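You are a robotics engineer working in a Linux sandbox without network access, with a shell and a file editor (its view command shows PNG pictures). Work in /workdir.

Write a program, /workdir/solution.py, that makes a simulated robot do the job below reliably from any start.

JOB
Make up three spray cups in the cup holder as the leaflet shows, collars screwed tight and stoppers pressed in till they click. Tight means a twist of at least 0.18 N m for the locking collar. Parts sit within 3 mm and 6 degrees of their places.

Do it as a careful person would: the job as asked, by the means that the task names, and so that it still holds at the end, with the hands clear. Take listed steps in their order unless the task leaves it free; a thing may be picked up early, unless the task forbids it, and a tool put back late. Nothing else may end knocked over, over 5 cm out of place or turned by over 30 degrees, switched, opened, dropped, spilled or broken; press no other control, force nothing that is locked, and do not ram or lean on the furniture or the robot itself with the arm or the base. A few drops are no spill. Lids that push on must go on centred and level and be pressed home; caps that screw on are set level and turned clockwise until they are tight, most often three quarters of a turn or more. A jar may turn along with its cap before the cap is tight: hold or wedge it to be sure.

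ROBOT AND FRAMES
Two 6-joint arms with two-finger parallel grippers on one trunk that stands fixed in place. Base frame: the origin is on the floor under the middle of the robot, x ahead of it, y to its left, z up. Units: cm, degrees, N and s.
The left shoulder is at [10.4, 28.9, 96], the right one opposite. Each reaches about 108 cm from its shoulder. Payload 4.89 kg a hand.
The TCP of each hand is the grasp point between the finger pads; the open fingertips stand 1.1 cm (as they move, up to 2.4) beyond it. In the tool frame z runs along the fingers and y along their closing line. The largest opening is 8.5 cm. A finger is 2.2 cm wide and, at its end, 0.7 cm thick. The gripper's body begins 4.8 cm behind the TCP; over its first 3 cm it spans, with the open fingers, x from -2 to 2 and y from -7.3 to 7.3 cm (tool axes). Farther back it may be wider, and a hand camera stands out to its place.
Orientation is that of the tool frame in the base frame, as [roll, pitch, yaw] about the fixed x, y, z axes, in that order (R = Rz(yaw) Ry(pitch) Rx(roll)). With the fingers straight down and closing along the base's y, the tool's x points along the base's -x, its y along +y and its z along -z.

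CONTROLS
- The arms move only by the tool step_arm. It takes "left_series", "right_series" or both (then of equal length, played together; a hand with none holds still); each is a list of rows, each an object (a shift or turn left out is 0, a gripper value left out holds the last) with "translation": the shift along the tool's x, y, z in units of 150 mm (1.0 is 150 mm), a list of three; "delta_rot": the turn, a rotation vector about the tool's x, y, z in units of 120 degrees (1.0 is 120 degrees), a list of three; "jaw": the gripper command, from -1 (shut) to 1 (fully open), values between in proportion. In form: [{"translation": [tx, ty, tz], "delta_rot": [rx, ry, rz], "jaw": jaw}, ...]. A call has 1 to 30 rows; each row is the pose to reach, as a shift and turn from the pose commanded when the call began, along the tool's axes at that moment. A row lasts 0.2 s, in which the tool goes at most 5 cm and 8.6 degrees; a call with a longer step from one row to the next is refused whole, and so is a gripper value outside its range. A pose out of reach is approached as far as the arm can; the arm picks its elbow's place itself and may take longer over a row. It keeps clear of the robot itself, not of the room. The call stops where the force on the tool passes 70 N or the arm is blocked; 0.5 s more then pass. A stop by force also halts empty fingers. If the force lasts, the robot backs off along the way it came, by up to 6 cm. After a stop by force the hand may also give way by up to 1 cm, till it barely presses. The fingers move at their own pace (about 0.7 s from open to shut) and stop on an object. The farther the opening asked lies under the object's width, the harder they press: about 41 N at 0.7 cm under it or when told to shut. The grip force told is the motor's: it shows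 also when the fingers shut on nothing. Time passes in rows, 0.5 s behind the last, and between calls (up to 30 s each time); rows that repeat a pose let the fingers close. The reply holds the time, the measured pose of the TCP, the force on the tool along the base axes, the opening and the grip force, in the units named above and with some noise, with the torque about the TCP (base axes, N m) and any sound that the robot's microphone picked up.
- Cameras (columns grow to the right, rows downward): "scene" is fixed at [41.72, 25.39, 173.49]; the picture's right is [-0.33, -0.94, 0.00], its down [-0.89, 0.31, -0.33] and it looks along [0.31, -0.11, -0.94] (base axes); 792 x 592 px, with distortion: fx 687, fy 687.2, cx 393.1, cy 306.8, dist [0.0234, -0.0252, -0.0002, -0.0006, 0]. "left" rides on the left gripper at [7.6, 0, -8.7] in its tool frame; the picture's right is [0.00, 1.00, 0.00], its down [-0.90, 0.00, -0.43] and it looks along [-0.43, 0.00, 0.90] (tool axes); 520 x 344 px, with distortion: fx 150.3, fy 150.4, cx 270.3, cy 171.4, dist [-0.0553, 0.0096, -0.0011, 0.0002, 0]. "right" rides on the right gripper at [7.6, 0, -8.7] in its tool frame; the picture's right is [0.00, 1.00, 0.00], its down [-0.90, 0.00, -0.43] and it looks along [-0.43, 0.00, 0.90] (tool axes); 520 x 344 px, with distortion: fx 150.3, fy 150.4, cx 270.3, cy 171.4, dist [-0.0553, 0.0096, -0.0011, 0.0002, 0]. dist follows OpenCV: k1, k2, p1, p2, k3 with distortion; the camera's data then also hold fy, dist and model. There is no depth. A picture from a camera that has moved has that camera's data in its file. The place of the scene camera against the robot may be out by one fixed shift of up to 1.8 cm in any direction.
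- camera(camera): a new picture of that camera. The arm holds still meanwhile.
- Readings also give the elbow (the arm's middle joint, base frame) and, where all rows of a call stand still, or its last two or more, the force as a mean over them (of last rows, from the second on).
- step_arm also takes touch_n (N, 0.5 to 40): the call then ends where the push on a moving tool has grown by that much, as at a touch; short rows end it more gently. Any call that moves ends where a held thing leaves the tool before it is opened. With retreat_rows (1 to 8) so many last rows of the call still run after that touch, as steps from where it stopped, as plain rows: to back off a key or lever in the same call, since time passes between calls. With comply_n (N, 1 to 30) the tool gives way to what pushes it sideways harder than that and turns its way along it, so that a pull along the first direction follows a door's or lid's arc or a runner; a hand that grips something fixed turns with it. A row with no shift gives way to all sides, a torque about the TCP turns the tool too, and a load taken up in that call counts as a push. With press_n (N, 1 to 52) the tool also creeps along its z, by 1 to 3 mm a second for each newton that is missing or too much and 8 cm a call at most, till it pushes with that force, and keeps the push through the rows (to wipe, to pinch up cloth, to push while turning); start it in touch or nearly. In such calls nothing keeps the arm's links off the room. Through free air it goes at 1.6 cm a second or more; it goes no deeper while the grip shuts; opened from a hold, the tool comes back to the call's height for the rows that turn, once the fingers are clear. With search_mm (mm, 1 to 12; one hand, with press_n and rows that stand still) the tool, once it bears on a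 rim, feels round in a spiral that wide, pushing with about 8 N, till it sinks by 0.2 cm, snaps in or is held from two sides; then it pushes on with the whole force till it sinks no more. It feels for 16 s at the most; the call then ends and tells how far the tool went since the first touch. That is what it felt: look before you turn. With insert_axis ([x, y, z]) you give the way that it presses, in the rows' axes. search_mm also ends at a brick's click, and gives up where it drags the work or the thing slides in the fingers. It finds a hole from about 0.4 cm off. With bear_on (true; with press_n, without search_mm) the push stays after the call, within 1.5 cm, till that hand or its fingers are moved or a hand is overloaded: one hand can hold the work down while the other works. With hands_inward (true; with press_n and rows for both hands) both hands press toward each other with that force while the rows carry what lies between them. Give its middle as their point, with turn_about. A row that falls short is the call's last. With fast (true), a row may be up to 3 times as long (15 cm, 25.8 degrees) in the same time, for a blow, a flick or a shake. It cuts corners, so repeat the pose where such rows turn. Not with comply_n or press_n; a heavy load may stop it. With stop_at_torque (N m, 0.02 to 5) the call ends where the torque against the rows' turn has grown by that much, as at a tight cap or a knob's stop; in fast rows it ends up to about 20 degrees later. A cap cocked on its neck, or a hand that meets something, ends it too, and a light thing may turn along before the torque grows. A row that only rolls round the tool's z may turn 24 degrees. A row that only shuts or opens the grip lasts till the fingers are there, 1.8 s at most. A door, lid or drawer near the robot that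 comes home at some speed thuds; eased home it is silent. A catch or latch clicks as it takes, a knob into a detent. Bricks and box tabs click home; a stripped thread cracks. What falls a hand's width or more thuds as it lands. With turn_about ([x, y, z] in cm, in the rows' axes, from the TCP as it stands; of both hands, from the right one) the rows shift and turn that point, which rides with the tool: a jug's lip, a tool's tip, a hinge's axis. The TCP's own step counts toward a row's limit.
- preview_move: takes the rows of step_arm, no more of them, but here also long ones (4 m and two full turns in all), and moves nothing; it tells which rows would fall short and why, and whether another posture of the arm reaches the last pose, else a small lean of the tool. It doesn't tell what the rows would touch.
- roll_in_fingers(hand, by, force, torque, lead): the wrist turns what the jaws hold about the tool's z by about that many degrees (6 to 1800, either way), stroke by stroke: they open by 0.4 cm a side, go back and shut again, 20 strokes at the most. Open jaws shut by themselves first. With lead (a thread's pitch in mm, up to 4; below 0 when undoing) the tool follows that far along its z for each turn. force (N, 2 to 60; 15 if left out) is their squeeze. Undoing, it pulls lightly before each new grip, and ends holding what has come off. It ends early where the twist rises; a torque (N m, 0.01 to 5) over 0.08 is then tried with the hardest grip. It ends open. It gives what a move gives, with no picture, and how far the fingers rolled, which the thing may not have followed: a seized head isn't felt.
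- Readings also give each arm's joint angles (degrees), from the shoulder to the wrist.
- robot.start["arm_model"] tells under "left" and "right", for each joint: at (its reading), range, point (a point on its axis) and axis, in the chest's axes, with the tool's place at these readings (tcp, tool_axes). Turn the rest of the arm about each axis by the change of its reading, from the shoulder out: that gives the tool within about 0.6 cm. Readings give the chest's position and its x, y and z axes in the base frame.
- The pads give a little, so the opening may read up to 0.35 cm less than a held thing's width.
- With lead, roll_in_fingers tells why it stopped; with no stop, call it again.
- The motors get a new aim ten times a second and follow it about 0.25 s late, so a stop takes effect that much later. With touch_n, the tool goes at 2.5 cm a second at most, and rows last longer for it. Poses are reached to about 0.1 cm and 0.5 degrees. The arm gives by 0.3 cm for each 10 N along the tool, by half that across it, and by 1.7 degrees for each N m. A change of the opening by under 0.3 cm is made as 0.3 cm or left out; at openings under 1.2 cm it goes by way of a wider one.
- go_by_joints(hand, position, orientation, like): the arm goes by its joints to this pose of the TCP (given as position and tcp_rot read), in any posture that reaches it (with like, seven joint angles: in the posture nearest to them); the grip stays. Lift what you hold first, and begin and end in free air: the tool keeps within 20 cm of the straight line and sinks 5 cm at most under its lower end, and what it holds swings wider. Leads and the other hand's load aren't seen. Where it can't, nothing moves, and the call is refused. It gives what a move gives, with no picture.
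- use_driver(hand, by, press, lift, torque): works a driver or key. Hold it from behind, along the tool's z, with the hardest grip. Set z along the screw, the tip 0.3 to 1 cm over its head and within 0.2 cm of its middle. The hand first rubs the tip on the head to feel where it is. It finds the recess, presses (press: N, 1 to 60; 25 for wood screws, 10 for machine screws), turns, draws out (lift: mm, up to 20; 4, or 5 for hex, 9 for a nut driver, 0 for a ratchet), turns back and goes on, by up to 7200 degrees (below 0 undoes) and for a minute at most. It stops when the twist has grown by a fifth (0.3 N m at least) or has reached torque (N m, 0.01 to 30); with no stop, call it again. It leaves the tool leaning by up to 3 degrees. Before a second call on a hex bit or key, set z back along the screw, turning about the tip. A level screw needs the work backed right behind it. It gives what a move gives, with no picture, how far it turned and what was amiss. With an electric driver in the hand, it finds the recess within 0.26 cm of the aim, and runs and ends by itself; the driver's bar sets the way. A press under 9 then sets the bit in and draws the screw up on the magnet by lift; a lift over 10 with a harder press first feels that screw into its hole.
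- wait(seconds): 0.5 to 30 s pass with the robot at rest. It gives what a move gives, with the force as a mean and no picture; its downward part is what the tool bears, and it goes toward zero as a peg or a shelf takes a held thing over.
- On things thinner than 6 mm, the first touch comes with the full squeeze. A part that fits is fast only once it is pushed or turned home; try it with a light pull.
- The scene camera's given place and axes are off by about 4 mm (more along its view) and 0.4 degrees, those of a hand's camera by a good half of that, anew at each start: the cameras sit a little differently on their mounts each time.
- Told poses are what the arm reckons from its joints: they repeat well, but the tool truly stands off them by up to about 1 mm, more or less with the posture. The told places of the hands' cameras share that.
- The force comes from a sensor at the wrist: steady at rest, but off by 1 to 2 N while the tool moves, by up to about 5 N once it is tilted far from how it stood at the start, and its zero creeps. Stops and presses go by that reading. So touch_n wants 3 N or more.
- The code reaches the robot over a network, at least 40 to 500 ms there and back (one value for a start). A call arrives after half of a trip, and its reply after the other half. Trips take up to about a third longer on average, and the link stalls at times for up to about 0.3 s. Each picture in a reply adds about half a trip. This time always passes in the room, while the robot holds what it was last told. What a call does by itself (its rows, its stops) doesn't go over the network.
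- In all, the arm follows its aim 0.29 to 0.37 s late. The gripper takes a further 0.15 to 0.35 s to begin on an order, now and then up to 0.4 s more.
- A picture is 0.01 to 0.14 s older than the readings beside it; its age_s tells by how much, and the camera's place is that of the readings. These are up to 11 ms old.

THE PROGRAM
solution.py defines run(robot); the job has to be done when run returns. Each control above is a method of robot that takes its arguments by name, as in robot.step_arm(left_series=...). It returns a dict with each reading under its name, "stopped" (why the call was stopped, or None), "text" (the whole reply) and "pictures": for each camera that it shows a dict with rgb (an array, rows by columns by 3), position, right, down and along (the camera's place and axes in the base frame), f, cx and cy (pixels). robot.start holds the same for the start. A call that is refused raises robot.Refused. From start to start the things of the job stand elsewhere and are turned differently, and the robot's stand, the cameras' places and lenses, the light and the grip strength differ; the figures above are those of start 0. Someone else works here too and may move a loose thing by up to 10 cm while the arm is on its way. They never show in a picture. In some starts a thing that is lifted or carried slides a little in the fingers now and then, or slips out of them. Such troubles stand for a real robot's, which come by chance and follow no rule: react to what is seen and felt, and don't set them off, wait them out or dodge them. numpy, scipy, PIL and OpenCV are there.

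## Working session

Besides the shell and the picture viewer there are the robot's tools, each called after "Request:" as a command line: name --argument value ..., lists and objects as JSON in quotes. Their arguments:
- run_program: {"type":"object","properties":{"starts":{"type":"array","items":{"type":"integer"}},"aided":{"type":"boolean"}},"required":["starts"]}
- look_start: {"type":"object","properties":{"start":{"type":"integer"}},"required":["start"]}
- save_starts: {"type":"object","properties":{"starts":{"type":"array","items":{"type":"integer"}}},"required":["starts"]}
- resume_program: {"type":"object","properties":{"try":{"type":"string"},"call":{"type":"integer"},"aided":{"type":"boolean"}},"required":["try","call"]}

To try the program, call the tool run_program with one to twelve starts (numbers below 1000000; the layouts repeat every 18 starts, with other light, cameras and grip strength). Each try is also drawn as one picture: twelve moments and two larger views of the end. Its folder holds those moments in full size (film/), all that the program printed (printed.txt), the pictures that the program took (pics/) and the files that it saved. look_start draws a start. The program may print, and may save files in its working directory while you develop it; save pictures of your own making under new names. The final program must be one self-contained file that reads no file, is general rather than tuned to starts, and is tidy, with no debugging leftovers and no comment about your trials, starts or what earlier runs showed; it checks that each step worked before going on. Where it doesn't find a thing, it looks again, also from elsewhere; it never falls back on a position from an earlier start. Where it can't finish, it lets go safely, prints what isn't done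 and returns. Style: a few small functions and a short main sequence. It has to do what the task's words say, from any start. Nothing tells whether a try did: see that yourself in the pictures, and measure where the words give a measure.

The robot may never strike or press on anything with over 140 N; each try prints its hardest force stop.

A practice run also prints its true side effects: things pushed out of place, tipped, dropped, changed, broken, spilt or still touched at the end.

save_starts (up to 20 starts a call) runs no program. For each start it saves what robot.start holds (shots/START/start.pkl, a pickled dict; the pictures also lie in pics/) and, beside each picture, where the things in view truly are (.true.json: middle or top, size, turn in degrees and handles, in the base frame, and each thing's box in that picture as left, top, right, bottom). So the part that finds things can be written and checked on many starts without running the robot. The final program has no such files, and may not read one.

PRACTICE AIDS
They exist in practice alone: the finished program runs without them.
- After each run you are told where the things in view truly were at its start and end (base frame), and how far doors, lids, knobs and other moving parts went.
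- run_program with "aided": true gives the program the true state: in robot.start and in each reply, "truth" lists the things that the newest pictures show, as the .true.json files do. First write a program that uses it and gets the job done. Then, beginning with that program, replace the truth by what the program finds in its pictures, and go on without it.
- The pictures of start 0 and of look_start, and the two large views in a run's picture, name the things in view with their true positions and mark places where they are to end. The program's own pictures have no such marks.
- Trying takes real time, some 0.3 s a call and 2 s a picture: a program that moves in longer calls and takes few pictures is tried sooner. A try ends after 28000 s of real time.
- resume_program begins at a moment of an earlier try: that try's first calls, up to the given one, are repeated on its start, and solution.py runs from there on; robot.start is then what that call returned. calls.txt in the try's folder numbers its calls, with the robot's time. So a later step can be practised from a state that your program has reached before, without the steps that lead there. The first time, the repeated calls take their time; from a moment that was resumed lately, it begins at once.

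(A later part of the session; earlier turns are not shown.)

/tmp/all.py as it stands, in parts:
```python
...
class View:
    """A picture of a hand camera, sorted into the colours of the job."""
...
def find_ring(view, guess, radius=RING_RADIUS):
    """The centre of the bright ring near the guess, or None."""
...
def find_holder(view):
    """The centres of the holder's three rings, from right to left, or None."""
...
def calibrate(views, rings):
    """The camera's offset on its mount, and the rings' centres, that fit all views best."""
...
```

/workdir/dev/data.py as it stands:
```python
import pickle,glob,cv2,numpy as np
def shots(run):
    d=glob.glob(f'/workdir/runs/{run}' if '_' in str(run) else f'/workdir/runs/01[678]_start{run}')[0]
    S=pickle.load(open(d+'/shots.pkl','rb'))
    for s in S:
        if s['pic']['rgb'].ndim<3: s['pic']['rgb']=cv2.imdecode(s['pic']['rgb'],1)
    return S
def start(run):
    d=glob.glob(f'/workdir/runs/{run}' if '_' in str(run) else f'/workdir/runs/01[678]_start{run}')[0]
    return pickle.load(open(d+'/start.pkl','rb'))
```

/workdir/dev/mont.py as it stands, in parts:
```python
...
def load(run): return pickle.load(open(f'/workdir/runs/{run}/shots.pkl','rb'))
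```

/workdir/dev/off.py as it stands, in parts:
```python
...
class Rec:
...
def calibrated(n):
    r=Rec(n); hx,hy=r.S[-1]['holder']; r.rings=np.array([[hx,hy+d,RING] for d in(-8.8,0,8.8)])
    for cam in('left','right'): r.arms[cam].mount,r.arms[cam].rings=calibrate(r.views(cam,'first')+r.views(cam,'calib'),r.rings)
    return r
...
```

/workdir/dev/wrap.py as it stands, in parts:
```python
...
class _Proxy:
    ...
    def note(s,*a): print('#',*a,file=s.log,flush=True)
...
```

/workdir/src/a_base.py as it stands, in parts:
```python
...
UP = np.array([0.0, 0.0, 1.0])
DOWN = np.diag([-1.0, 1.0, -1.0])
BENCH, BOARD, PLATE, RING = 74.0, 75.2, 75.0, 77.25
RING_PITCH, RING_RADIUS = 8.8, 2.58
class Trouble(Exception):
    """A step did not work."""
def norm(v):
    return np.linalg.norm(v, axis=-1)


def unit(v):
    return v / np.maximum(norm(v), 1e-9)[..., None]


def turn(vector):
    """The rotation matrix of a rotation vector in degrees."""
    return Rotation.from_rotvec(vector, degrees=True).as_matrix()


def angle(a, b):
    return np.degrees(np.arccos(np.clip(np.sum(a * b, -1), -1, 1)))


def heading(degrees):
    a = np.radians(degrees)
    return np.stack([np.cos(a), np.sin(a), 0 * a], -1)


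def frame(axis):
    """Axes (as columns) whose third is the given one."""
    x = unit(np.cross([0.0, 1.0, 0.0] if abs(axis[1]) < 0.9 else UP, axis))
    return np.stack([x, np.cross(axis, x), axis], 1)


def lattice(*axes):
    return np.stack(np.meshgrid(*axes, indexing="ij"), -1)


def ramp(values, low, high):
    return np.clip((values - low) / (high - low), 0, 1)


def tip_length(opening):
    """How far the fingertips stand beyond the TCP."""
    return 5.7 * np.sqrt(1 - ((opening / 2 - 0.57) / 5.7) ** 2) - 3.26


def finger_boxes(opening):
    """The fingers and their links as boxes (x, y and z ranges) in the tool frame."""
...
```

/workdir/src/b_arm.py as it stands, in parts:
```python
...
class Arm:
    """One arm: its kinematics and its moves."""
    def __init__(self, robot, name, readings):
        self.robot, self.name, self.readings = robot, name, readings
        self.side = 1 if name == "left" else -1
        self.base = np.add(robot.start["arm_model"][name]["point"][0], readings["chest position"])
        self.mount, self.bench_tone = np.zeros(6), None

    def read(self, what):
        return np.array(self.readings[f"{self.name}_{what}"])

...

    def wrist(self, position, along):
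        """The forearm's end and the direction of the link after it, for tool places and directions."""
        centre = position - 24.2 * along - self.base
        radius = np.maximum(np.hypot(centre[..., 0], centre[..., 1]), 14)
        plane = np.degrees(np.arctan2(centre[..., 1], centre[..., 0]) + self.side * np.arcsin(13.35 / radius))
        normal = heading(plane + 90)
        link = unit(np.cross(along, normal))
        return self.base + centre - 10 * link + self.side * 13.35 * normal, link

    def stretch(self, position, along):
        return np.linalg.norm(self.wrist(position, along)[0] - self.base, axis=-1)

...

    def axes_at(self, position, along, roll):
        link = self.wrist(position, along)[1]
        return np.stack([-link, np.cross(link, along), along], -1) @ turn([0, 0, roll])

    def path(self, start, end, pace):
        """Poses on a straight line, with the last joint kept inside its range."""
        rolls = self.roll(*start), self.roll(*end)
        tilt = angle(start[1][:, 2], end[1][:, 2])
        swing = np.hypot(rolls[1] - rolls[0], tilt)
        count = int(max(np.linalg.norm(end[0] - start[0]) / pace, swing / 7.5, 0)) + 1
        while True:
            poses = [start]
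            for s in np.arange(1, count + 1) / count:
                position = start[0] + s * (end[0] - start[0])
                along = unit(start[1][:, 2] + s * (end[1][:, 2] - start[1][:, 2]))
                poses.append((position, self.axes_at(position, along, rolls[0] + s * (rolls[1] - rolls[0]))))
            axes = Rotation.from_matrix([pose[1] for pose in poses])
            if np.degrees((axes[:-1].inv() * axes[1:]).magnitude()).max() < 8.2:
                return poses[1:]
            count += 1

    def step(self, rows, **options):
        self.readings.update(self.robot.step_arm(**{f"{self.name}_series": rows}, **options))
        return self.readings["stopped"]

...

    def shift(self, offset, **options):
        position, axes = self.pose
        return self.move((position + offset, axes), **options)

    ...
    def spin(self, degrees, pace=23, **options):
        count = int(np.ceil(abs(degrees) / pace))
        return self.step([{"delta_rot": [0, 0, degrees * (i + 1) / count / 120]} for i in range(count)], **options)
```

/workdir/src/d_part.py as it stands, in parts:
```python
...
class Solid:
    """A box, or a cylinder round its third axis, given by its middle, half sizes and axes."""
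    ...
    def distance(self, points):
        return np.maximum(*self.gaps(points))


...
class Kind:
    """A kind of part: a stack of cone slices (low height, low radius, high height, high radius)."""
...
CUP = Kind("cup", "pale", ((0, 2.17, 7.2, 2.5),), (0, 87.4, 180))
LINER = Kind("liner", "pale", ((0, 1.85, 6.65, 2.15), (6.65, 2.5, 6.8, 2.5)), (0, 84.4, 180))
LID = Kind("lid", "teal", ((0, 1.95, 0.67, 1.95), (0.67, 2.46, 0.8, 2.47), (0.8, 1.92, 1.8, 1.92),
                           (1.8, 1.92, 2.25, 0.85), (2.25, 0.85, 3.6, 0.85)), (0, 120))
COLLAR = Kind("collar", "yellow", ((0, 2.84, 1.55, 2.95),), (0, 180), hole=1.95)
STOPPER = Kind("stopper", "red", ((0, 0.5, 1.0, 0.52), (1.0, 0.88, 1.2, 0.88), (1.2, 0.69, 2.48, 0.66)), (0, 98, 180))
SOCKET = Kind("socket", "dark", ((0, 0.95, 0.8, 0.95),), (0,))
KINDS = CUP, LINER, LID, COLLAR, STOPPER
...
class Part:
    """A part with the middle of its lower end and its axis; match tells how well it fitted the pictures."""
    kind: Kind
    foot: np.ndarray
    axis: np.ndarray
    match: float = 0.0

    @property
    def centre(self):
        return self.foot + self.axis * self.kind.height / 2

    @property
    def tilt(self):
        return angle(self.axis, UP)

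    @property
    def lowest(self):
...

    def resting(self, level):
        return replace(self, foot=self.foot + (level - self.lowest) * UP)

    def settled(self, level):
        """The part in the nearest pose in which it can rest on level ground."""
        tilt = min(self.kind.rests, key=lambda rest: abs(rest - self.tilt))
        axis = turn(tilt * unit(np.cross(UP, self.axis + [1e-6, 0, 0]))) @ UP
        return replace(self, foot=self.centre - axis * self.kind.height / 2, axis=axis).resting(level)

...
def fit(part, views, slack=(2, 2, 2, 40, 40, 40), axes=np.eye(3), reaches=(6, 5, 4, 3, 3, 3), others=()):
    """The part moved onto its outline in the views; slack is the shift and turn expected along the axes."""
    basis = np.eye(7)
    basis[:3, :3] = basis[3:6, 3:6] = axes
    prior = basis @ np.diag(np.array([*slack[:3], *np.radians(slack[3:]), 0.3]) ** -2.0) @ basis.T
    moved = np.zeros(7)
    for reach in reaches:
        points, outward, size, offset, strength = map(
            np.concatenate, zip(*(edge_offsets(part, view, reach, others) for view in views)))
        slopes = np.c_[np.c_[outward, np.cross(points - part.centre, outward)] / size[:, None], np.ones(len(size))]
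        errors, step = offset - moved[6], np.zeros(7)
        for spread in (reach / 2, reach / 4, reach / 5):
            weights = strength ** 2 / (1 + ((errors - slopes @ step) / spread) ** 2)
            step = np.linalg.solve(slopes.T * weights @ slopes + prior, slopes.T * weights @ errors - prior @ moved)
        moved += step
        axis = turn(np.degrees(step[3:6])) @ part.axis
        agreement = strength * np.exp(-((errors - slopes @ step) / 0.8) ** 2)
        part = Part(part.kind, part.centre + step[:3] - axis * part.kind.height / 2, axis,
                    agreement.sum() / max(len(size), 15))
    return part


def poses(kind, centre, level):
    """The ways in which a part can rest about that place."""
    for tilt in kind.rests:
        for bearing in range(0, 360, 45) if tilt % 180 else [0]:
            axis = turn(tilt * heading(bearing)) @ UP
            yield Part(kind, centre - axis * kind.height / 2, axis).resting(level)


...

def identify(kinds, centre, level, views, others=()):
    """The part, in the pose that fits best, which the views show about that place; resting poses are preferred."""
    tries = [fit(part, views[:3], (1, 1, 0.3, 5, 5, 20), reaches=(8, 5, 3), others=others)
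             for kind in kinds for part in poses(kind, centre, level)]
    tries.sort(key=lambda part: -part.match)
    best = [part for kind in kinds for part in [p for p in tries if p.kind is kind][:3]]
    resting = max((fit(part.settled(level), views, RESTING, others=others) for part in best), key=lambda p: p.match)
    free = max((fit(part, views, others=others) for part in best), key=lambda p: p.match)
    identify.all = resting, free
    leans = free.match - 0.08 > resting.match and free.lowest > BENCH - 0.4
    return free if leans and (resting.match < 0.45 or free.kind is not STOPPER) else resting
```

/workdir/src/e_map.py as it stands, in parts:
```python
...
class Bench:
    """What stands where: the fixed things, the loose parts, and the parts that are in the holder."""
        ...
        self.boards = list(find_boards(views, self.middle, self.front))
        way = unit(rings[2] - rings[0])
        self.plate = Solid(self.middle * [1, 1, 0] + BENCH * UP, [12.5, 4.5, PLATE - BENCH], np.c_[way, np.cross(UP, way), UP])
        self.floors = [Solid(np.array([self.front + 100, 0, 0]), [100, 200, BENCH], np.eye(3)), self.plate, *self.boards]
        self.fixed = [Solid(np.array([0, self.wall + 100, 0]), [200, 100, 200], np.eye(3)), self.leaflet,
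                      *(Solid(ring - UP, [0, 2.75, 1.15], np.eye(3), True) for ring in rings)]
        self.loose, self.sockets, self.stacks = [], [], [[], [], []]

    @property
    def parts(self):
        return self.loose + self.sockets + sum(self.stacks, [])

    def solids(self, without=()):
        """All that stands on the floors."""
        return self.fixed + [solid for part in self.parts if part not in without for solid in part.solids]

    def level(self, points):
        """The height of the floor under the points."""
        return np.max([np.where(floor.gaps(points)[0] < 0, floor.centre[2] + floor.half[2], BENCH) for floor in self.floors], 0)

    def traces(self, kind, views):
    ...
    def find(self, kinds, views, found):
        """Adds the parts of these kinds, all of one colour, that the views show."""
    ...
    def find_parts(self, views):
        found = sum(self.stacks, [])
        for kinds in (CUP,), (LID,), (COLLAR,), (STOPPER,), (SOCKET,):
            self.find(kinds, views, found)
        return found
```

```bash
cd /workdir; python - <<'E'
s=open('src/a_base.py').read()
s=s.replace('''    """Axes (as columns) whose third is the given one."""
    x = unit(np.cross([0.0, 1.0, 0.0] if abs(axis[1]) < 0.9 else UP, axis))
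    return np.stack([x, np.cross(axis, x), axis], 1)
''','''    """Axes (as columns) whose third is the given one and whose second is level."""
    y = unit(np.cross(UP, axis + [1e-7, 0, 0]))
    return np.stack([np.cross(y, axis), y, axis], 1)


def swing(start, end):
    """The shortest rotation that takes one direction to another."""
    return turn(angle(start, end) * unit(np.cross(start, end)))
''')
open('src/a_base.py','w').write(s)
s=open('src/b_arm.py').read()
s=s.replace("        swing = np.hypot","        sweep = np.hypot").replace("swing / 7.5, 0)","sweep / 7.5)")
s=s.replace('''    def wrist(self''','''    @property
    def holds(self):
        return self.read("finger_force") > 4

    def wrist(self''')
s=s.replace('''    def axes_at(''','''    def reaches(self, position, axes):
        along = axes[..., 2]
        return ((self.stretch(position, along) < 80) & (angle(along, -UP) < 61) & (abs(self.roll(position, axes)) < 169)
                & (self.wrist(position, along)[0][..., 0] > 24))

    def axes_at(''')
s=s.replace('''        self.readings.update(self.robot.step_arm(**{f"{self.name}_series": rows}, **options))''','''        self.readings.update(self.robot.step_arm(**{f"{self.name}_series": rows}, **options))''')
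s=s.replace("self.mount, self.bench_tone = np.zeros(6), None","self.mount, self.bench_tone, self.rings, self.load = np.zeros(6), None, None, None")
s=s.replace('''    def shift(self''','''    def look(self):
        return View(self.robot.camera(camera=self.name)["pictures"][self.name], self)

    def shift(self''')
open('src/b_arm.py','w').write(s)

s=open('src/d_part.py').read()
s=s.replace('''STOPPER = Kind("stopper", "red", ((0, 0.5, 1.0, 0.52), (1.0, 0.88, 1.2, 0.88), (1.2, 0.69, 2.48, 0.66)), (0, 98, 180))''',
'''STOPPER = Kind("stopper", "red", ((0, 0.35, 0.12, 0.5), (0.12, 0.5, 0.8, 0.53), (0.8, 0.53, 1.08, 0.87), (1.08, 0.87, 1.4, 0.69),
                                  (1.4, 0.69, 2.36, 0.69), (2.36, 0.69, 2.48, 0.55)), (0, 99, 180))''')
s=s.replace('''    match: float = 0.0

''','''    match: float = 0.0
    views: tuple = ()

''')
s=s.replace('''    def resting(self, level):''','''    def moved(self, position, axes):
        return Part(self.kind, position + axes @ self.foot, axes @ self.axis)

    def within(self, position, axes):
        return Part(self.kind, (self.foot - position) @ axes, self.axis @ axes)

    def resting(self, level):''')
s=s.replace('''turn(tilt * unit(np.cross(UP, self.axis + [1e-6, 0, 0]))) @ UP''','''turn(tilt * frame(self.axis)[:, 1]) @ UP''')
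s=s.replace('''agreement.sum() / max(len(size), 15))''','''agreement @ size ** -2 / (np.sum(size ** -2) + 1e-9) * min(len(size) / 15, 1), tuple(views))''')
open('src/d_part.py','w').write(s)
E
cat > src/f_plan.py <<'E'
# ---------------------------------------------------------------- grips and ways

@dataclass(frozen=True)
class Grip:
    """A hold on a part: the fingers' lean from its axis, how far their tips reach past the axis and at what
    height, the width between the pads, the hand's turn about the fingers, and how much it is to be avoided."""
    lean: float
    past: float
    height: float
    width: float
    twist: float = 0
    cost: float = 0

    def poses(self, part):
        """The tool's positions and axes for this hold, from all round the part."""
        around = frame(part.axis) @ turn(np.outer(np.arange(0, 360, 10), UP))
        axes = around @ turn([0, -self.lean, 0]) @ DOWN @ turn([0, 0, self.twist])
        return part.foot + around @ [self.past, 0, self.height] - tip_length(self.width) * axes[..., 2], axes


def either_way(*rows):
    return [Grip(*row[:4], twist + (row[5] if len(row) > 5 else 0), row[4]) for row in rows for twist in (0, 180)]


GRIPS = {
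    CUP: either_way((0, 0, 6, 5, 0), (15, 0, 6.1, 5, 0.3), (30, 0.2, 6.2, 5, 0.6), (45, 0.4, 6.2, 5, 1),
                    (55, 0.6, 6.3, 5, 1.5), (87, 1.1, 6.2, 5, 0), (135, 0.4, 1, 4.45, 0)),
    LINER: either_way((0, 0, 6, 5, 0), (15, 0, 6, 5, 0.3), (30, 0.2, 6, 5, 0.6), (45, 0.4, 6, 5, 1),
                      (55, 0.6, 6.1, 5, 1.5), (84, 1.1, 6.2, 5, 0), (135, 0.4, 1, 3.9, 0)),
    LID: either_way((0, 0, 2.6, 1.7, 0), (15, 0, 2.7, 1.7, 0.5), (30, 0.2, 2.85, 1.7, 1), (45, 0.35, 3.1, 1.7, 2),
                    (85, 1, 1.2, 4.95, 0)),
    COLLAR: either_way((0, 0, 0.4, 5.8, 0), (15, 0.1, 0.55, 5.8, 0.5), (30, 0.3, 0.8, 5.8, 1), (45, 0.5, 1.05, 5.8, 2),
                       (122, 0.6, 0.3, 5.8, 0)),
    STOPPER: either_way((0, 0, 1.45, 1.4, 0), (15, 0, 1.55, 1.4, 0.3), (30, -0.1, 1.65, 1.4, 0.6), (45, -0.2, 1.55, 1.4, 1),
                        (99, 0.45, 2.45, 1.4, 0), (140, 0.2, 1.5, 1.75, 0), (99, 0.55, 1.24, 2.5, 2, 90)),
}
SLACK, BACK = 1.0, 5.0


def hand_shape(opening, load=None):
    """Balls (middles in the tool frame, radii) that stand for the hand and for what it carries."""
    boxes = finger_boxes(opening) + [((6.3, 9.9), (-1.8, 1.8), (-11.6, -8)), ((-6, -3.7), (-2, 2), (-12, -8))]
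    balls = [[0, 0, z, 4.5] for z in (-12.5, -15, -18, -21)]
    for box in boxes:
        behind = tip_length(opening) - box[2][1]
        step, margin = (0.55, 0) if behind < 0.1 else (1.2, 0.1) if behind < 1 else (2, 0.4)
        balls += lattice(*(np.linspace(a, b, round((b - a) / step) + 1) for a, b in box), [margin]).reshape(-1, 4).tolist()
    for height, radius in np.reshape(load.kind.slices, (-1, 2)) if load else ():
        rim = load.foot + (radius * heading(np.arange(0, 360, 30)) + height * UP) @ frame(load.axis).T
        balls += np.pad(rim, ((0, 0), (0, 1))).tolist()
    return np.array(balls)


def clearance(arm, positions, axes, shape, solids):
    """For each pose, the least gap between the solids and the hand or wrist."""
    end, link = arm.wrist(positions, axes[..., 2])
    centre = positions - 24.2 * axes[..., 2]
    points = np.concatenate([positions[:, None] + shape[:, :3] @ axes.transpose(0, 2, 1),
                             np.stack([centre, centre - 10 * link, end], 1)], 1)
    radii = np.r_[shape[:, 3], 6, 6, 6]
    near = [solid for solid in solids if solid.distance(positions).min() < 25 or solid.distance(end).min() < 12]
    return np.min([(solid.distance(points) - radii).min(1) for solid in near], 0, initial=20)


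def ways(bench, arms, part, grips, without=()):
    """For each arm and grip that can hold the part as it stands: the cost and the tool's pose of the best way."""
    solids, best = bench.solids([part, *without]), {}
    for arm, grip in itertools.product(arms, grips):
        positions, axes = grip.poses(part)
        free = arm.reaches(positions, axes) & arm.reaches(positions + 8 * UP, axes)
        free &= arm.reaches(positions - BACK * axes[..., 2], axes) & (abs(axes[:, 2, 1]) < 0.5)
        if not free.any() or (part.foot[1] - bench.middle[1]) * arm.side < -20:
            continue
        positions, axes = positions[free], axes[free]
        shape = hand_shape(grip.width + SLACK) + [0, 0, tip_length(grip.width) - tip_length(grip.width + SLACK), 0]
        gap = clearance(arm, positions, axes, shape, solids)
        costs = (grip.cost + angle(axes[..., 2], -UP) / 60 + 2 * abs(axes[:, 2, 1]) + abs(arm.roll(positions, axes)) / 300
                 + ramp(arm.stretch(positions, axes[..., 2]), 72, 80) + 2 * ramp(gap, 0.5, 0) + 0.5 * ramp(gap, 2.5, 0))
        costs[(gap < 0.05) | (clearance(arm, positions, axes, shape, bench.floors) < 0.08)] = np.inf
        if costs.min() < np.inf:
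            best[arm, grip] = costs.min(), (positions[costs.argmin()], axes[costs.argmin()])
    return best


@dataclass
class Move:
    """A way to carry a part to a goal, with the tool's poses at both ends."""
    cost: float
    arm: Arm
    grip: Grip
    part: Part
    goal: Part
    start: tuple
    end: tuple


def moves(part, starts, goal, ends):
    return [Move(starts[key][0] + ends[key][0], *key, part, goal, starts[key][1], ends[key][1]) for key in starts if key in ends]


def free_spots(bench, part, near):
    """Level places with room round them where the part can be laid down, the nearest first and well apart."""
    spots = lattice(np.arange(bench.front + 8, bench.middle[0] + 6, 2), bench.middle[1] + np.arange(-40, 41, 2), [0]).reshape(-1, 3)
    spots[:, 2] = bench.level(spots)
    level = np.ptp(bench.level(spots[:, None] + 4.5 * heading(np.arange(0, 360, 30))), axis=1) == 0
    room = np.min([solid.distance(spots + 0.5 * UP) for solid in bench.solids([part])], 0)
    spots = spots[level & (room > part.kind.height / 2 + 2.5) & (spots[:, 2] != PLATE)]
    while len(spots):
        spot = spots[norm(spots - near).argmin()]
        spots = spots[norm(spots - spot) > 7]
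        yield spot


def plan(bench, arms, parts, seat):
    """The best move of one of the parts to the seat or, failing that, to a place from which it can go there."""
    grips, below = GRIPS[seat.kind], bench.stack_at(seat)
    ends = ways(bench, arms, replace(seat, foot=seat.foot + DROP[seat.kind] * UP), grips, below)
    starts = {part: ways(bench, arms, part, grips) for part in parts}
    options = [move for part in parts for move in moves(part, starts[part], seat, ends)]
    for part in () if options else parts:
        for spot in itertools.islice(free_spots(bench, part, seat.foot - [11, 0, 0]), 8):
            for goal in poses(part.kind, spot, spot[2], LAID[part.kind]):
                between = ways(bench, arms, goal, grips, [part])
                onward = min([move.cost for move in moves(goal, between, seat, ends)], default=np.inf)
                options += [replace(move, cost=move.cost + onward) for move in moves(part, starts[part], goal, between)]
            if any(move.cost < np.inf for move in options):
                break
    options = [move for move in options if move.cost < np.inf]
    if not options:
        raise Trouble(f"no way to bring a {seat.kind.name} to the holder")
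    return min(options, key=lambda move: move.cost)


def route(bench, arm, end, opening):
    """The poses at which a clear way to the end pose bends: it rises, goes across above the parts and comes down."""
    def raised(position, axes, height):
        position = position + max(height - position[2], 0) * UP
        while arm.stretch(position, axes[:, 2]) > 80:
            position = position + 0.5 * unit(arm.base - position) * [1, 1, 0]
        return position, axes

    shape = hand_shape(opening, arm.load)
    solids = bench.solids() + [Solid(np.zeros(3), [300, 300, 82.4], np.eye(3))]
    for height in np.arange(84, 112, 1.5):
        bends = raised(*arm.pose, height), raised(*end, height)
        positions, axes = map(np.array, zip(bends[0], *arm.path(*bends, 1.5)))
        if clearance(arm, positions, axes, shape, solids).min() > 0.8:
            return bends
    raise Trouble(f"no clear way for the {arm.name} arm")


E
cat > src/g_job.py <<'E'
# ---------------------------------------------------------------- the job

SEAT = {CUP: 75.0, LINER: 75.5, LID: 81.6, COLLAR: 81.72, STOPPER: 84.45}
DROP = {CUP: 0, LINER: 1.8, LID: 0, COLLAR: 0, STOPPER: 0}
LAID = {CUP: (87.4, 0), LINER: (84.4, 0), LID: (0, 30), COLLAR: (0, 60), STOPPER: (99,)}
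MARK = [(RING, RING_RADIUS), (82.2, 2.42), (82.3, 2.33), (85.2, 0.7), (85.2, 0.7)]
ABOVE = Grip(0, -7.6, 3.5, 6, 180), Grip(20, -3.7, 3.5, 6, 180, 0.3)
SURVEYS = ((-6, 19), (-6, 38), (5, 38), (5, 19)), ((-14, 8), (-12, 30), (-1, 41), (0, 28), (2, 6))


class Job:
    """The steps of the job, done with both arms."""

    def __init__(self, robot):
        readings = dict(robot.start)
        self.arms = self.left, self.right = Arm(robot, "left", readings), Arm(robot, "right", readings)
        self.bench, self.rounds = None, itertools.cycle(SURVEYS)

    def other(self, arm):
        return self.left if arm is self.right else self.right

    def go(self, arm, position, axes, opening=None):
        """Takes the hand to the pose through free air."""
        bends = route(self.bench, arm, (position, axes), max(opening or 0, arm.opening)) if self.bench else ()
        for pose in *bends, (position, axes):
            if norm(pose[0] - arm.pose[0]) > 0.03 or not np.allclose(pose[1], arm.pose[1], atol=0.003):
                stopped = arm.move(pose, opening=opening if pose is not (bends or [None])[0] else None)
                if stopped or (arm.load and not arm.holds):
                    raise Trouble(stopped or "the part slipped out")
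        if norm(position - arm.pose[0]) > 0.6:
            raise Trouble(f"the {arm.name} arm fell short")

    def park(self, arm):
        """Takes the hand out of the other's way."""
        place = np.array([max(self.bench.middle[0] - 22, 52), self.bench.middle[1] + 36 * arm.side, 100])
        if norm(place - arm.pose[0]) > 1:
            self.go(arm, place, DOWN)

    def set_up(self):
        """Finds the holder, calibrates both cameras on its rings, and maps the bench."""
        for arm in self.arms:
            self.go(arm, np.array([65, 30 * arm.side, 106]), DOWN, 8.5)
        views = []
        for arm in self.arms:
            for x, y in (75, 18), (62, 8), (82, 5):
                self.go(arm, np.array([x, y * arm.side, 106]), DOWN)
                sights = [arm.look()]
                rings = find_holder(sights[0])
                if rings is not None:
                    break
            else:
                raise Trouble("the holder is not in sight")
            place = rings[1] * [1, 1, 0] + [-5, 3 * arm.side, 89]
            self.go(arm, place + 12 * UP, arm.axes_at(place, -UP, -135))
            for roll in -135, -45, 45, 135:
                self.go(arm, place, arm.axes_at(place, -UP, roll))
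                sights.append(arm.look())
            arm.mount, arm.rings = calibrate(sights, rings)
            self.go(arm, place + 8 * UP, DOWN)
            views += sights[:1] + self.sweep(arm, arm.rings[1], SURVEYS[0])
            self.go(arm, arm.rings[1] * [1, 1, 0] + [-8, 36 * arm.side, 100], DOWN)
        self.bench = Bench((self.left.rings + self.right.rings) / 2, views)
        self.bench.find_parts(views)

    def sweep(self, arm, middle, offsets):
        views = []
        for x, y in offsets:
            place = np.array([min(middle[0] + x, 86), middle[1] + y * arm.side, 96])
            self.go(arm, place, DOWN, 8.5)
            views.append(arm.look())
        return views

    def survey(self):
        """Looks over the whole bench again, each time from other places."""
        offsets, views = next(self.rounds), []
        for arm in self.arms:
            self.park(self.other(arm))
            views += self.sweep(arm, self.bench.middle, offsets)
        self.bench.find_parts(views)

    def sight(self, arm, index):
        """Looks straight down on a stack and notes where its top is."""
        height, radius = MARK[len(self.bench.stacks[index])]
        top = Part(CUP, np.r_[arm.rings[index, :2], height], UP)
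        options = ways(self.bench, [arm], top, ABOVE)
        if not options:
            raise Trouble("no place from which to look at the holder")
        self.go(arm, *min(options.values(), key=lambda way: way[0])[1], 7)
        view = arm.look()
        centre = find_ring(view, top.foot, radius)
        if centre is None:
            raise Trouble("the top of the stack is not as it should be")
        return centre

    def approach(self, move):
        """Brings the open hand near the part and looks again; tells whether the part is as it was thought to be."""
        bench, arm, part = self.bench, move.arm, move.part
        position, axes = move.start
        self.go(arm, position - BACK * axes[:, 2], axes, move.grip.width + SLACK + 1.5)
        view = arm.look()
        others = [other for other in bench.parts if other is not part]
        if fit(part, [view], (0.3, 0.3, 0.3, 5, 5, 5), others=others).match < 0.3:
            raise Trouble(f"the {part.kind.name} is no longer where it was")
        seen = identify([part.kind], part.centre, bench.level(part.centre), [view, *part.views[:3]], others, part)
        same = norm(seen.centre - part.centre) < 0.6 and angle(seen.axis, part.axis) < 15
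        part.foot, part.axis, part.views = seen.foot, seen.axis, seen.views
        return same

    def pick(self, move):
        arm, part, grip = move.arm, move.part, move.grip
        positions, axes = grip.poses(part)
        nearest = np.einsum("nij,ij->n", axes, move.start[1]).argmax()
        position, axes = positions[nearest], axes[nearest]
        arm.move((position - (BACK - 1) * axes[:, 2], axes), opening=grip.width + SLACK)
        if arm.move((position, axes), pace=0.5, touch_n=6):
            raise Trouble(f"the hand met something at the {part.kind.name}")
        arm.grip(grip.width - 0.75)
        if not arm.holds:
            raise Trouble(f"the {part.kind.name} was missed")
        self.bench.loose.remove(part)
        arm.load = part.within(*arm.pose)
        arm.shift(2 * UP, pace=1)

    def check_load(self, arm):
        """Measures how the part sits in the fingers."""
        if not arm.holds:
            raise Trouble("the part slipped out")
        pose = arm.pose
        seen = fit(arm.load.moved(*pose), [arm.look()], (0.1, 0.02, 0.2, 0.5, 3, 0.5), pose[1])
        if seen.match > 0.25:
            arm.load = seen.within(*pose)

    def over(self, arm, goal, axes, height):
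        """The tool's pose, near these axes, that holds the load so high above its goal."""
        axes = swing(axes @ arm.load.axis, goal.axis) @ axes
        return goal.foot + height * UP - axes @ arm.load.foot, axes

    def place(self, move, rise, drop):
        """Sets the load down at the goal from so high above it; drop is how far it may fall."""
        arm, goal, axes = move.arm, move.goal, move.end[1]
        self.check_load(arm)
        self.go(arm, *self.over(arm, goal, axes, rise))
        self.check_load(arm)
        arm.move(self.over(arm, goal, axes, rise))
        arm.move(self.over(arm, goal, axes, drop + 1), pace=0.5, touch_n=5) or \
            arm.move(self.over(arm, goal, axes, drop - 0.2), pace=0.12, touch_n=4)
        short = arm.load.moved(*arm.pose).foot[2] - goal.foot[2] - drop
        arm.grip(move.grip.width + SLACK)
        arm.load = None
        arm.shift(-BACK * arm.pose[1][:, 2] + UP, pace=1.5)
        return short

    def install(self, kind, index):
        """Brings a part of this kind into the stack."""
        bench = self.bench
        stack = bench.stacks[index]
        for _ in range(10):
            try:
                seat = Part(kind, np.r_[bench.rings[index, :2], SEAT[kind]], UP)
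                move = plan(bench, self.arms, [part for part in bench.loose if part.kind is kind], seat)
                self.park(self.other(move.arm))
                if move.goal is seat:
                    seat.foot[:2] = self.sight(move.arm, index)[:2]
                if not self.approach(move):
                    continue
                self.pick(move)
                if move.goal is seat:
                    top = max([RING + 0.15] + [part.foot[2] + part.kind.height for part in stack])
                    self.place(move, top + 1 - SEAT[kind], DROP[kind])
                    stack.append(seat)
                    move.arm.look()
                    return
                self.place(move, 2, 0)
                bench.loose.append(identify([kind], move.goal.centre, bench.level(move.goal.centre), [move.arm.look()]))
            except Trouble as trouble:
                print(f"{kind.name} {index + 1}: {trouble}; looking again")
                self.recover()
        raise Trouble(f"{kind.name} {index + 1} could not be put in place")

    def recover(self):
        for arm in self.arms:
            if arm.load:
                arm.load = None
                arm.grip(min(arm.opening + 2, 8.5))
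            if arm.pose[0][2] < 90:
                arm.shift(-4 * arm.pose[1][:, 2], touch_n=15)
        self.survey()

    def turner(self, index):
        """The arm that comes straight down on the stack with most ease."""
        return min(self.arms, key=lambda arm: arm.stretch(arm.rings[index] + 10 * UP, -UP))

    def screw(self, index):
        """Runs the collar down with one hand, then tightens it while the other holds the cup."""
        arm = self.turner(index)
        helper = self.other(arm)
        self.park(helper)
        centre = self.sight(arm, index)
        place = np.r_[centre[:2], 84.05]

        def take_collar(roll):
            axes = arm.axes_at(place, -UP, roll)
            arm.move((place + 2.6 * UP, axes), opening=7)
            if arm.move((place, axes), pace=0.5, touch_n=8):
                raise Trouble("the hand met something at the collar")
            arm.grip(0)

        def leave_collar():
            arm.grip(7)
            arm.move((place + 2.6 * UP, arm.pose[1]))

        self.go(arm, place + 5 * UP, arm.axes_at(place, -UP, -165), 7)
        for stroke in 320, 160:
            take_collar(-165)
            arm.spin(stroke / 2, 12, press_n=13, stop_at_torque=0.3) or arm.spin(stroke / 2, 12, press_n=13, stop_at_torque=0.3)
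            leave_collar()
        bearing = -10 * helper.side
        far = arm.roll(place, turn((bearing + 180) * UP) @ DOWN)
        first, last = max(((max(far + k - 35, -168), min(far + k + 35, 168)) for k in (-360, 0, 360)), key=lambda r: r[1] - r[0])
        arm.move((place + 2.6 * UP, arm.axes_at(place, -UP, first)))
        axes = turn(bearing * UP) @ turn([0, -58, 0]) @ DOWN
        hold = np.r_[(centre + helper.rings[index] - arm.rings[index])[:2], 78.7] + 0.3 * heading(bearing) - 2.2 * axes[:, 2]
        self.go(helper, hold - 12 * axes[:, 2], axes, 6.2)
        helper.move((hold - 5 * axes[:, 2], axes))
        if helper.move((hold, axes), pace=0.5, touch_n=8):
            raise Trouble("the hand met something at the cup")
        helper.grip(0)
        for _ in range(8):
            take_collar(first)
            rest = arm.read("moment")[2]
            arm.spin(min(last - first, 58), 2, stop_at_torque=0.3)
            twist = arm.read("moment")[2] - rest
            leave_collar()
            if twist > 0.28:
                break
        helper.grip(6.2)
        helper.shift(-12 * axes[:, 2], pace=2)
        self.park(helper)

    def press(self, index):
        """Presses the stopper with the shut fingertips until it clicks."""
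        arm = self.turner(index)
        self.park(self.other(arm))
        stopper = self.bench.stacks[index][-1]
        place = np.r_[stopper.foot[:2], 89.35]
        self.go(arm, place + 1.5 * UP, arm.axes_at(place, -UP, 0), 0)
        arm.shift(-2 * UP, pace=0.2, touch_n=4)
        for force in 25, 32, 40:
            arm.step([{}] * 8, press_n=force)
            if "snap" in arm.readings["text"]:
                break
        arm.shift(5 * UP)


def run(robot):
    job = Job(robot)
    try:
        job.set_up()
        for kind in KINDS:
            for index in (0, 1, 2) if kind in (CUP, LINER) else (2, 1, 0):
                job.install(kind, index)
                if kind is COLLAR:
                    job.screw(index)
                if kind is STOPPER:
                    job.press(index)
        for arm in job.arms:
            job.park(arm)
    except Trouble as trouble:
        print("Not finished:", trouble)
E
python - <<'E'
s=open('/workdir/src/d_part.py').read()
s=s.replace('''def poses(kind, centre, level):
    """The ways in which a part can rest about that place."""
    for tilt in kind.rests:''','''def poses(kind, centre, level, tilts):
    """A part of this kind standing about that place, at these tilts and turned every way."""
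    for tilt in tilts:''')
s=s.replace('''def identify(kinds, centre, level, views, others=()):''','''def identify(kinds, centre, level, views, others=(), *guesses):''')
s=s.replace('''for kind in kinds for part in poses(kind, centre, level)]''','''for kind in kinds for part in (*guesses, *poses(kind, centre, level, kind.rests))]''')
open('/workdir/src/d_part.py','w').write(s)
s=open('/workdir/src/e_map.py').read()
s=s.replace('''            self.find(kinds, views, found)
        return found
''','''            self.find(kinds, views, found)
        self.loose = [part for part in found if part.kind is not SOCKET and part not in sum(self.stacks, [])]
        self.sockets = [part for part in found if part.kind is SOCKET]
        return found
''')
s=s.replace('''    def level(self''','''    def stack_at(self, part):
        return self.stacks[norm(self.rings - part.foot).argmin()]

    def level(self''')
open('/workdir/src/e_map.py','w').write(s)
E
cat > dev/hooks.py <<'E'


# ---- dev hooks
np.set_printoptions(precision=2,suppress=True,linewidth=200)
_NAMES={CUP:'outer cup',LINER:'cup liner',LID:'strainer lid',COLLAR:'locking collar',STOPPER:'spout stopper'}
def _t(p):
    c=[t for t in PROXY.truth or [] if t['name']==_NAMES[p.kind]]
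    if not c: return '-'
    t=min(c,key=lambda t:norm(p.centre-t['centre'])); return f"err {p.centre-t['centre']} tilt {p.tilt:.0f}/{t['tilt']}"
def _hook(cls,name,before=None,after=None):
    f=getattr(cls,name) if cls else globals()[name]
    def g(*a,**k):
        old=PROXY.tag; PROXY.tag=name
        if before: before(*a,**k)
        try: r=f(*a,**k)
        finally: PROXY.tag=old
        if after: after(r,*a,**k)
        return r
    setattr(cls,name,g) if cls else globals().__setitem__(name,g)
def _n(*a): PROXY.note(f"t{PROXY.last['clock']:.0f} c{PROXY.n}",*a)
def _pose(arm,p): return f"tilt {angle(p[1][:,2],-UP):.0f} roll {arm.roll(*p):.0f}"
_hook(None,'plan',after=lambda m,*a:_n('PLAN',m.part.kind.name,m.part.centre,f'{m.part.tilt:.0f}',m.arm.name,'lean',m.grip.lean,'tw',m.grip.twist,f'cost {m.cost:.1f}','|',_pose(m.arm,m.start),'->',m.goal.centre,_pose(m.arm,m.end),'' if m.goal is a[3] else 'STAGE'))
_hook(Bench,'find_parts',after=lambda r,b,v:_n('FOUND',' '.join(f"{k.name}:{sum(p.kind is k for p in b.loose)}" for k in KINDS),'sock',len(b.sockets),'minmatch',round(min([p.match for p in b.loose],default=0),2)))
_hook(Job,'sight',after=lambda c,j,arm,i:_n('sight',arm.name,i,c-arm.rings[i],_t(replace(j.bench.stacks[i][-1],foot=np.r_[c[:2],j.bench.stacks[i][-1].foot[2]])) if j.bench.stacks[i] else arm.rings[i]))
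_hook(Job,'approach',after=lambda r,j,m:_n('approach',r,_t(m.part)))
_hook(Job,'pick',after=lambda r,j,m:_n('picked',m.arm.opening,m.arm.read('finger_force'),_t(m.arm.load.moved(*m.arm.pose))))
_hook(Job,'check_load',before=lambda j,a:_n('load pre ',a.load.foot,_t(a.load.moved(*a.pose))),after=lambda r,j,a:_n('load post',a.load.foot,_t(a.load.moved(*a.pose))))
_hook(Job,'place',after=lambda r,j,m,*a:_n('placed short',np.round(r,2),_t(m.goal)))
_hook(Job,'screw',after=lambda r,j,i:_n('screwed',_t(j.bench.stacks[i][-1])))
_hook(Job,'press',after=lambda r,j,i:_n('pressed',_t(j.bench.stacks[i][-1])))
_hook(Job,'survey'); _hook(Job,'set_up')
_print=print
def print(*a,**k):
    _print(*a,**k)
    if 'file' not in k: _n('PRINT',*a)
E
cat > dev/mk.sh <<'E'
cd /workdir; cat src/*.py dev/hooks.py dev/wrap.py > solution.py; python -c "import ast;ast.parse(open('solution.py').read())"; cat src/*.py | wc -l
E
sh dev/mk.sh
cat > dev/plans.py <<'E'
exec(open('/workdir/dev/off.py').read())
import pickle,os
for n in map(int,sys.argv[1:]):
    r=calibrated(n); A=[v for c in('left','right') for v in r.views(c,'survey')+r.views(c,'first')]
    b=Bench(r.arms['left'].rings,A); b.find_parts(A); arms=list(r.arms.values()); out=[]
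    for kind in KINDS:
        for i in (0,1,2) if kind in(CUP,LINER) else (2,1,0):
            seat=Part(kind,np.r_[b.rings[i,:2],SEAT[kind]],UP)
            for k in range(3):
                t0=time.time()
                try: m=plan(b,arms,[p for p in b.loose if p.kind is kind],seat)
                except Trouble as e: out.append(f'FAIL {kind.name} {[(p.centre,p.axis) for p in b.loose if p.kind is kind]}'); break
                b.loose.remove(m.part)
                if m.grip.lean or m.goal is not seat: out.append(f"{kind.name[:3]}{i}:{m.arm.name[0]}{m.part.tilt:.0f}/{m.grip.lean}.{m.grip.twist}c{m.cost:.1f}"+('' if m.goal is seat else f'S({time.time()-t0:.0f}s)'))
                if m.goal is seat: break
                b.loose.append(m.goal)
            b.stacks[i].append(seat)
    print(n,*out,flush=True)
E
export OMP_NUM_THREADS=1; (python dev/plans.py 18 19 20 21 22 23 24 25 > /tmp/d1 2>&1 & python dev/plans.py 26 27 28 29 30 31 32 > /tmp/d2 2>&1; wait); cat /tmp/d1 /tmp/d2 | cut -c1-600
```

```text
1051
18 lid1:r0/15.0c2.0 lid0:r0/15.0c1.5 col2:l0/15.0c2.4 col1:r0/15.0c2.3 sto2:r0/30.0c2.6 sto1:r0/15.0c1.6 sto0:r99/99.90c9.7S(1s) sto0:r99/45.0c4.0
19 cup2:l87/87.180c3.4S(1s) cup2:l87/30.0c3.1 lin2:l85/84.180c3.8S(1s) lin2:l84/30.180c2.8 sto2:r0/15.0c1.6 sto1:r99/45.0c4.2 sto0:r99/99.180c4.4S(1s) sto0:r99/45.180c3.9
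20 cup2:l87/87.180c3.0S(1s) cup2:l87/30.180c2.9 sto0:r99/45.0c3.8
21 cup2:l87/87.180c3.0S(1s) cup2:l87/30.180c2.9 sto0:r99/99.270c8.4S(1s) sto0:r99/45.0c4.0
22 cup2:l88/55.0c5.6 lin2:l84/84.0c3.4S(1s) lin2:l84/30.180c2.8 sto1:r99/45.0c6.0 sto0:r99/99.90c8.9S(1s) sto0:r99/45.0c4.0
23 lin2:l84/55.0c4.9 sto1:r99/45.0c5.7 FAIL stopper [(array([ 73.45, -41.25,  74.85]), array([-0.87, -0.48, -0.16]))]
24 FAIL cup [(array([70.67, 48.45, 76.27]), array([0.  , 1.  , 0.04]))] lin2:l84/84.0c4.0S(1s) lin2:l84/30.180c2.9 lid2:r0/15.0c1.7 col2:r0/15.0c2.1 sto2:r99/45.0c6.2 sto1:r99/99.180c4.8S(1s) sto1:l99/45.0c4.0 sto0:r99/99.90c9.0S(1s) sto0:r99/45.0c4.0
25 lin2:l85/135.180c5.8S(1s) lin2:l84/30.0c3.0 sto2:r99/45.0c4.2 sto1:r99/99.180c4.4S(1s) sto1:l99/45.0c4.0 sto0:r99/99.270c8.4S(1s) sto0:r99/45.0c4.0
26 lin1:l84/84.0c3.6S(4s) lin1:l84/30.0c3.0 FAIL liner [(array([82.32, 31.41, 76.08]), array([ 0.99, -0.02,  0.1 ]))] sto0:r99/99.0c4.8S(1s) sto0:r99/45.0c4.0
27
28 sto2:r0/15.0c1.1 FAIL stopper [(array([ 82.19, -27.95,  76.12]), array([ 0.95, -0.25, -0.16])), (array([ 83.6 , -43.22,  75.3 ]), array([ 0., -0., -1.]))] FAIL stopper [(array([ 82.19, -27.95,  76.12]), array([ 0.95, -0.25, -0.16])), (array([ 83.6 , -43.22,  75.3 ]), array([ 0., -0., -1.]))]
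29 lin2:l84/84.0c3.7S(1s) lin2:l84/30.180c2.8 sto1:r99/45.0c4.5 sto0:r99/45.0c4.6
30 cup0:l0/15.0c1.4 cup2:l87/135.180c5.9S(1s) cup2:l87/30.0c3.1 lin0:l0/15.0c1.3 FAIL liner [(array([93.37, 31.39, 76.16]), array([0.99, 0.05, 0.1 ]))] lid2:r0/15.0c2.2 lid1:r0/15.0c1.6 col2:r3/15.0c2.4 col1:r0/15.0c2.0 sto2:r0/15.0c1.9 sto1:r0/15.0c1.3 FAIL stopper [(array([ 93.54, -15.08,  74.92]), array([ 0.99,  0.06, -0.16]))]
31 cup2:l87/135.180c5.7S(1s) cup2:l87/30.0c3.0 lin2:l60/55.0c5.9 sto0:r99/99.270c8.4S(1s) sto0:r99/45.0c4.0
32 cup0:l0/15.0c1.3 cup2:l87/55.0c5.5 lin0:l0/15.0c1.2 sto2:r0/15.0c1.1 sto1:r99/99.180c5.5S(4s) sto1:l99/45.0c4.0 sto0:r99/99.180c4.4S(1s) sto0:r99/45.180c3.9
```

```bash
cd /workdir; python - <<'E'
s=open('src/f_plan.py').read()
i=s.index('def either_way'); j=s.index('def hand_shape')
s=s[:i]+'''def from_above(width, *rows):
    """Holds from which a part can be set upright; the steeper the better."""
    return [Grip(lean, past, height, width, twist, lean / 30) for lean, past, height in rows for twist in (0, 180)]


def from_aside(depth, *rows, twist=0):
    """Holds for a part that lies, in which the pads' corners reach so deep past its axis."""
    return [Grip(lean, depth - 1.1 * abs(np.cos(np.radians(lean))), height, width, twist + flip, cost)
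            for lean, height, width, cost in rows for flip in (0, 180)]


GRIPS = {
    CUP: from_above(5, (0, 0, 6), (15, 0, 6.1), (30, 0.2, 6.2), (45, 0.4, 6.2), (55, 0.6, 6.3))
    + from_aside(1.3, (70, 3.5, 4.75, 0.3), (87, 3.8, 4.75, 0), (105, 4.5, 4.75, 0.3), (120, 4.5, 4.75, 0.5), (135, 1.5, 4.5, 0.5)),
    LINER: from_above(5, (0, 0, 6), (15, 0, 6), (30, 0.2, 6), (45, 0.4, 6), (55, 0.6, 6.1))
    + from_aside(1.2, (70, 3.5, 4.1, 0.3), (84, 3.8, 4.1, 0), (105, 4.5, 4.1, 0.3), (120, 4.5, 4.1, 0.5), (135, 1.5, 3.9, 0.5)),
    LID: from_above(1.7, (0, 0, 2.6), (15, 0, 2.7), (30, 0.2, 2.85), (45, 0.35, 3.1)) + from_aside(1, (85, 1.2, 4.95, 0)),
    COLLAR: from_above(5.8, (0, 0, 0.4), (15, 0.1, 0.55), (30, 0.3, 0.8), (45, 0.5, 1.05)) + from_aside(1, (122, 0.5, 5.8, 0)),
    STOPPER: from_above(1.4, (0, 0, 1.45), (15, 0, 1.55), (30, -0.1, 1.65), (45, -0.2, 1.55))
    + from_aside(0.62, (99, 2.45, 1.4, 0), (99, 1.5, 1.75, 0.3), (99, 0.5, 1.75, 0.6), (75, 0.3, 1.75, 0.6), (120, 1.9, 1.75, 0.5),
                 (140, 1.6, 1.75, 0.5)) + from_aside(0.7, (99, 1.24, 2.5, 2), twist=90),
}
SLACK, BACK = 0.9, 5.0


'''+s[j:]
s=s.replace('''    starts = {part: ways(bench, arms, part, grips) for part in parts}
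    options = [move for part in parts for move in moves(part, starts[part], seat, ends)]
    for part in () if options else parts:
''','''    options = [move for part in parts for move in moves(part, ways(bench, arms, part, {g for _, g in ends}), seat, ends)]
    for part in () if options else parts:
        starts = ways(bench, arms, part, grips)
        useful = {grip for _, grip in [*starts, *ends]}
''').replace("between = ways(bench, arms, goal, grips, [part])","between = ways(bench, arms, goal, useful, [part])").replace("moves(part, starts[part], goal","moves(part, starts, goal").replace("seat.foot - [11, 0, 0]), 8)","seat.foot - [11, 0, 0]), 8 if starts else 0)")
open('src/f_plan.py','w').write(s)
E
cat > dev/benches.py <<'E'
exec(open('/workdir/dev/off.py').read())
import pickle
for n in map(int,sys.argv[1:]):
    r=calibrated(n); A=[v for c in('left','right') for v in r.views(c,'survey')+r.views(c,'first')]
    b=Bench(r.arms['left'].rings,A); b.find_parts(A)
    for l in(b.loose,b.sockets): l[:]=[Part(p.kind.name,p.foot,p.axis) for p in l]
    pickle.dump(b,open(f'/tmp/bench{n}.pkl','wb'))
E
python - <<'E'
s=open('/workdir/dev/plans.py').read()
s=s.replace('''    r=calibrated(n); A=[v for c in('left','right') for v in r.views(c,'survey')+r.views(c,'first')]
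    b=Bench(r.arms['left'].rings,A); b.find_parts(A); arms=list(r.arms.values()); out=[]''','''    b=pickle.load(open(f'/tmp/bench{n}.pkl','rb')); arms=list(Rec(n).arms.values()); out=[]
    for p in b.loose+b.sockets: p.kind={k.name:k for k in (*KINDS,SOCKET)}[p.kind]''').replace("{[(p.centre,p.axis) for p in b.loose if p.kind is kind]}","{[(p.centre.round(1).tolist(),p.axis.round(2).tolist(),len(ways(b,arms,p,GRIPS[kind]))) for p in b.loose if p.kind is kind]}").replace("if m.grip.lean or","if m.grip.lean>15 or")
open('/workdir/dev/plans.py','w').write(s)
E
export OMP_NUM_THREADS=1; (python dev/benches.py 18 19 20 21 22 23 24 25 & python dev/benches.py 26 27 28 29 30 31 32; wait)
cat > dev/runplans.sh <<'E'
cd /workdir; export OMP_NUM_THREADS=1; (python dev/plans.py 18 19 20 21 22 23 24 25 > /tmp/d1 2>&1 & python dev/plans.py 26 27 28 29 30 31 32 > /tmp/d2 2>&1; wait); cat /tmp/d1 /tmp/d2 | cut -c1-600
E
sh dev/runplans.sh
```

```text
18 sto2:r0/30.0c3.4 sto0:r99/99.90c10.8S(0s) sto0:r99/45.0c5.0
19 cup2:l87/87.180c4.5S(1s) cup2:l87/30.0c3.9 lin2:l85/55.0c6.6 sto1:r99/45.0c5.2 sto0:r99/99.180c5.4S(1s) sto0:r99/45.180c4.9
20 cup2:l87/87.180c3.8S(1s) cup2:l87/30.180c3.7 sto0:r99/45.0c4.8
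21 cup2:l87/87.180c3.8S(1s) cup2:l87/30.180c3.7 sto0:r99/99.180c7.4S(1s) sto0:r99/45.180c4.9
22 cup2:l88/55.0c6.3 lin2:l84/84.0c4.2S(1s) lin2:l84/30.180c3.6 sto1:r99/45.0c7.1 sto0:r99/99.180c8.9S(1s) sto0:r99/45.180c4.9
23 lin2:l84/55.0c5.6 sto1:r99/45.0c6.6 sto0:r99/99.180c5.9S(1s) sto0:r99/45.180c4.8
24 cup2:l88/105.180c5.4S(1s) cup2:l87/30.180c3.7 lin2:l84/84.0c4.3S(1s) lin2:l84/30.180c3.7 sto2:r99/45.0c7.0 sto1:r99/99.180c5.8S(1s) sto1:l99/45.0c5.0 sto0:r99/99.180c7.3S(1s) sto0:r99/45.180c4.9
25 lin2:l85/105.180c5.8S(1s) lin2:r84/30.0c3.8 sto2:r99/45.0c5.2 sto1:r99/99.180c5.4S(1s) sto1:l99/45.0c5.0 sto0:r99/99.270c9.4S(0s) sto0:r99/45.0c5.0
26 lin1:l84/84.0c4.3S(2s) lin1:l84/30.0c3.8 lin2:l84/84.0c4.5S(1s) lin2:l84/30.180c3.6 sto0:r99/99.0c5.8S(1s) sto0:r99/45.0c5.0
27
28 sto1:r180/140.0c8.2S(1s) sto1:l99/45.0c5.2 sto0:r99/99.0c8.3S(1s) sto0:r99/45.0c5.0
29 lin2:l84/84.0c4.2S(1s) lin2:l84/30.180c3.6 sto1:r99/45.0c5.5 sto0:r99/45.0c5.6
30 cup2:l87/105.180c5.4S(1s) cup2:l87/30.180c3.8 lin2:l85/84.0c5.0S(1s) lin2:l84/30.180c3.7 sto0:r99/120.0c7.7S(0s) sto0:r99/45.0c5.0
31 cup2:l87/105.180c5.3S(1s) cup2:l87/30.180c3.7 lin2:l60/55.0c6.6 sto0:r99/99.270c9.4S(0s) sto0:r99/45.0c5.0
32 cup2:l87/55.0c6.1 sto1:r99/99.180c6.4S(2s) sto1:l99/45.0c5.0 sto0:r99/99.180c5.4S(1s) sto0:r99/45.180c4.9
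```

```bash
cd /workdir; sh dev/mk.sh
```

```text
1058
```

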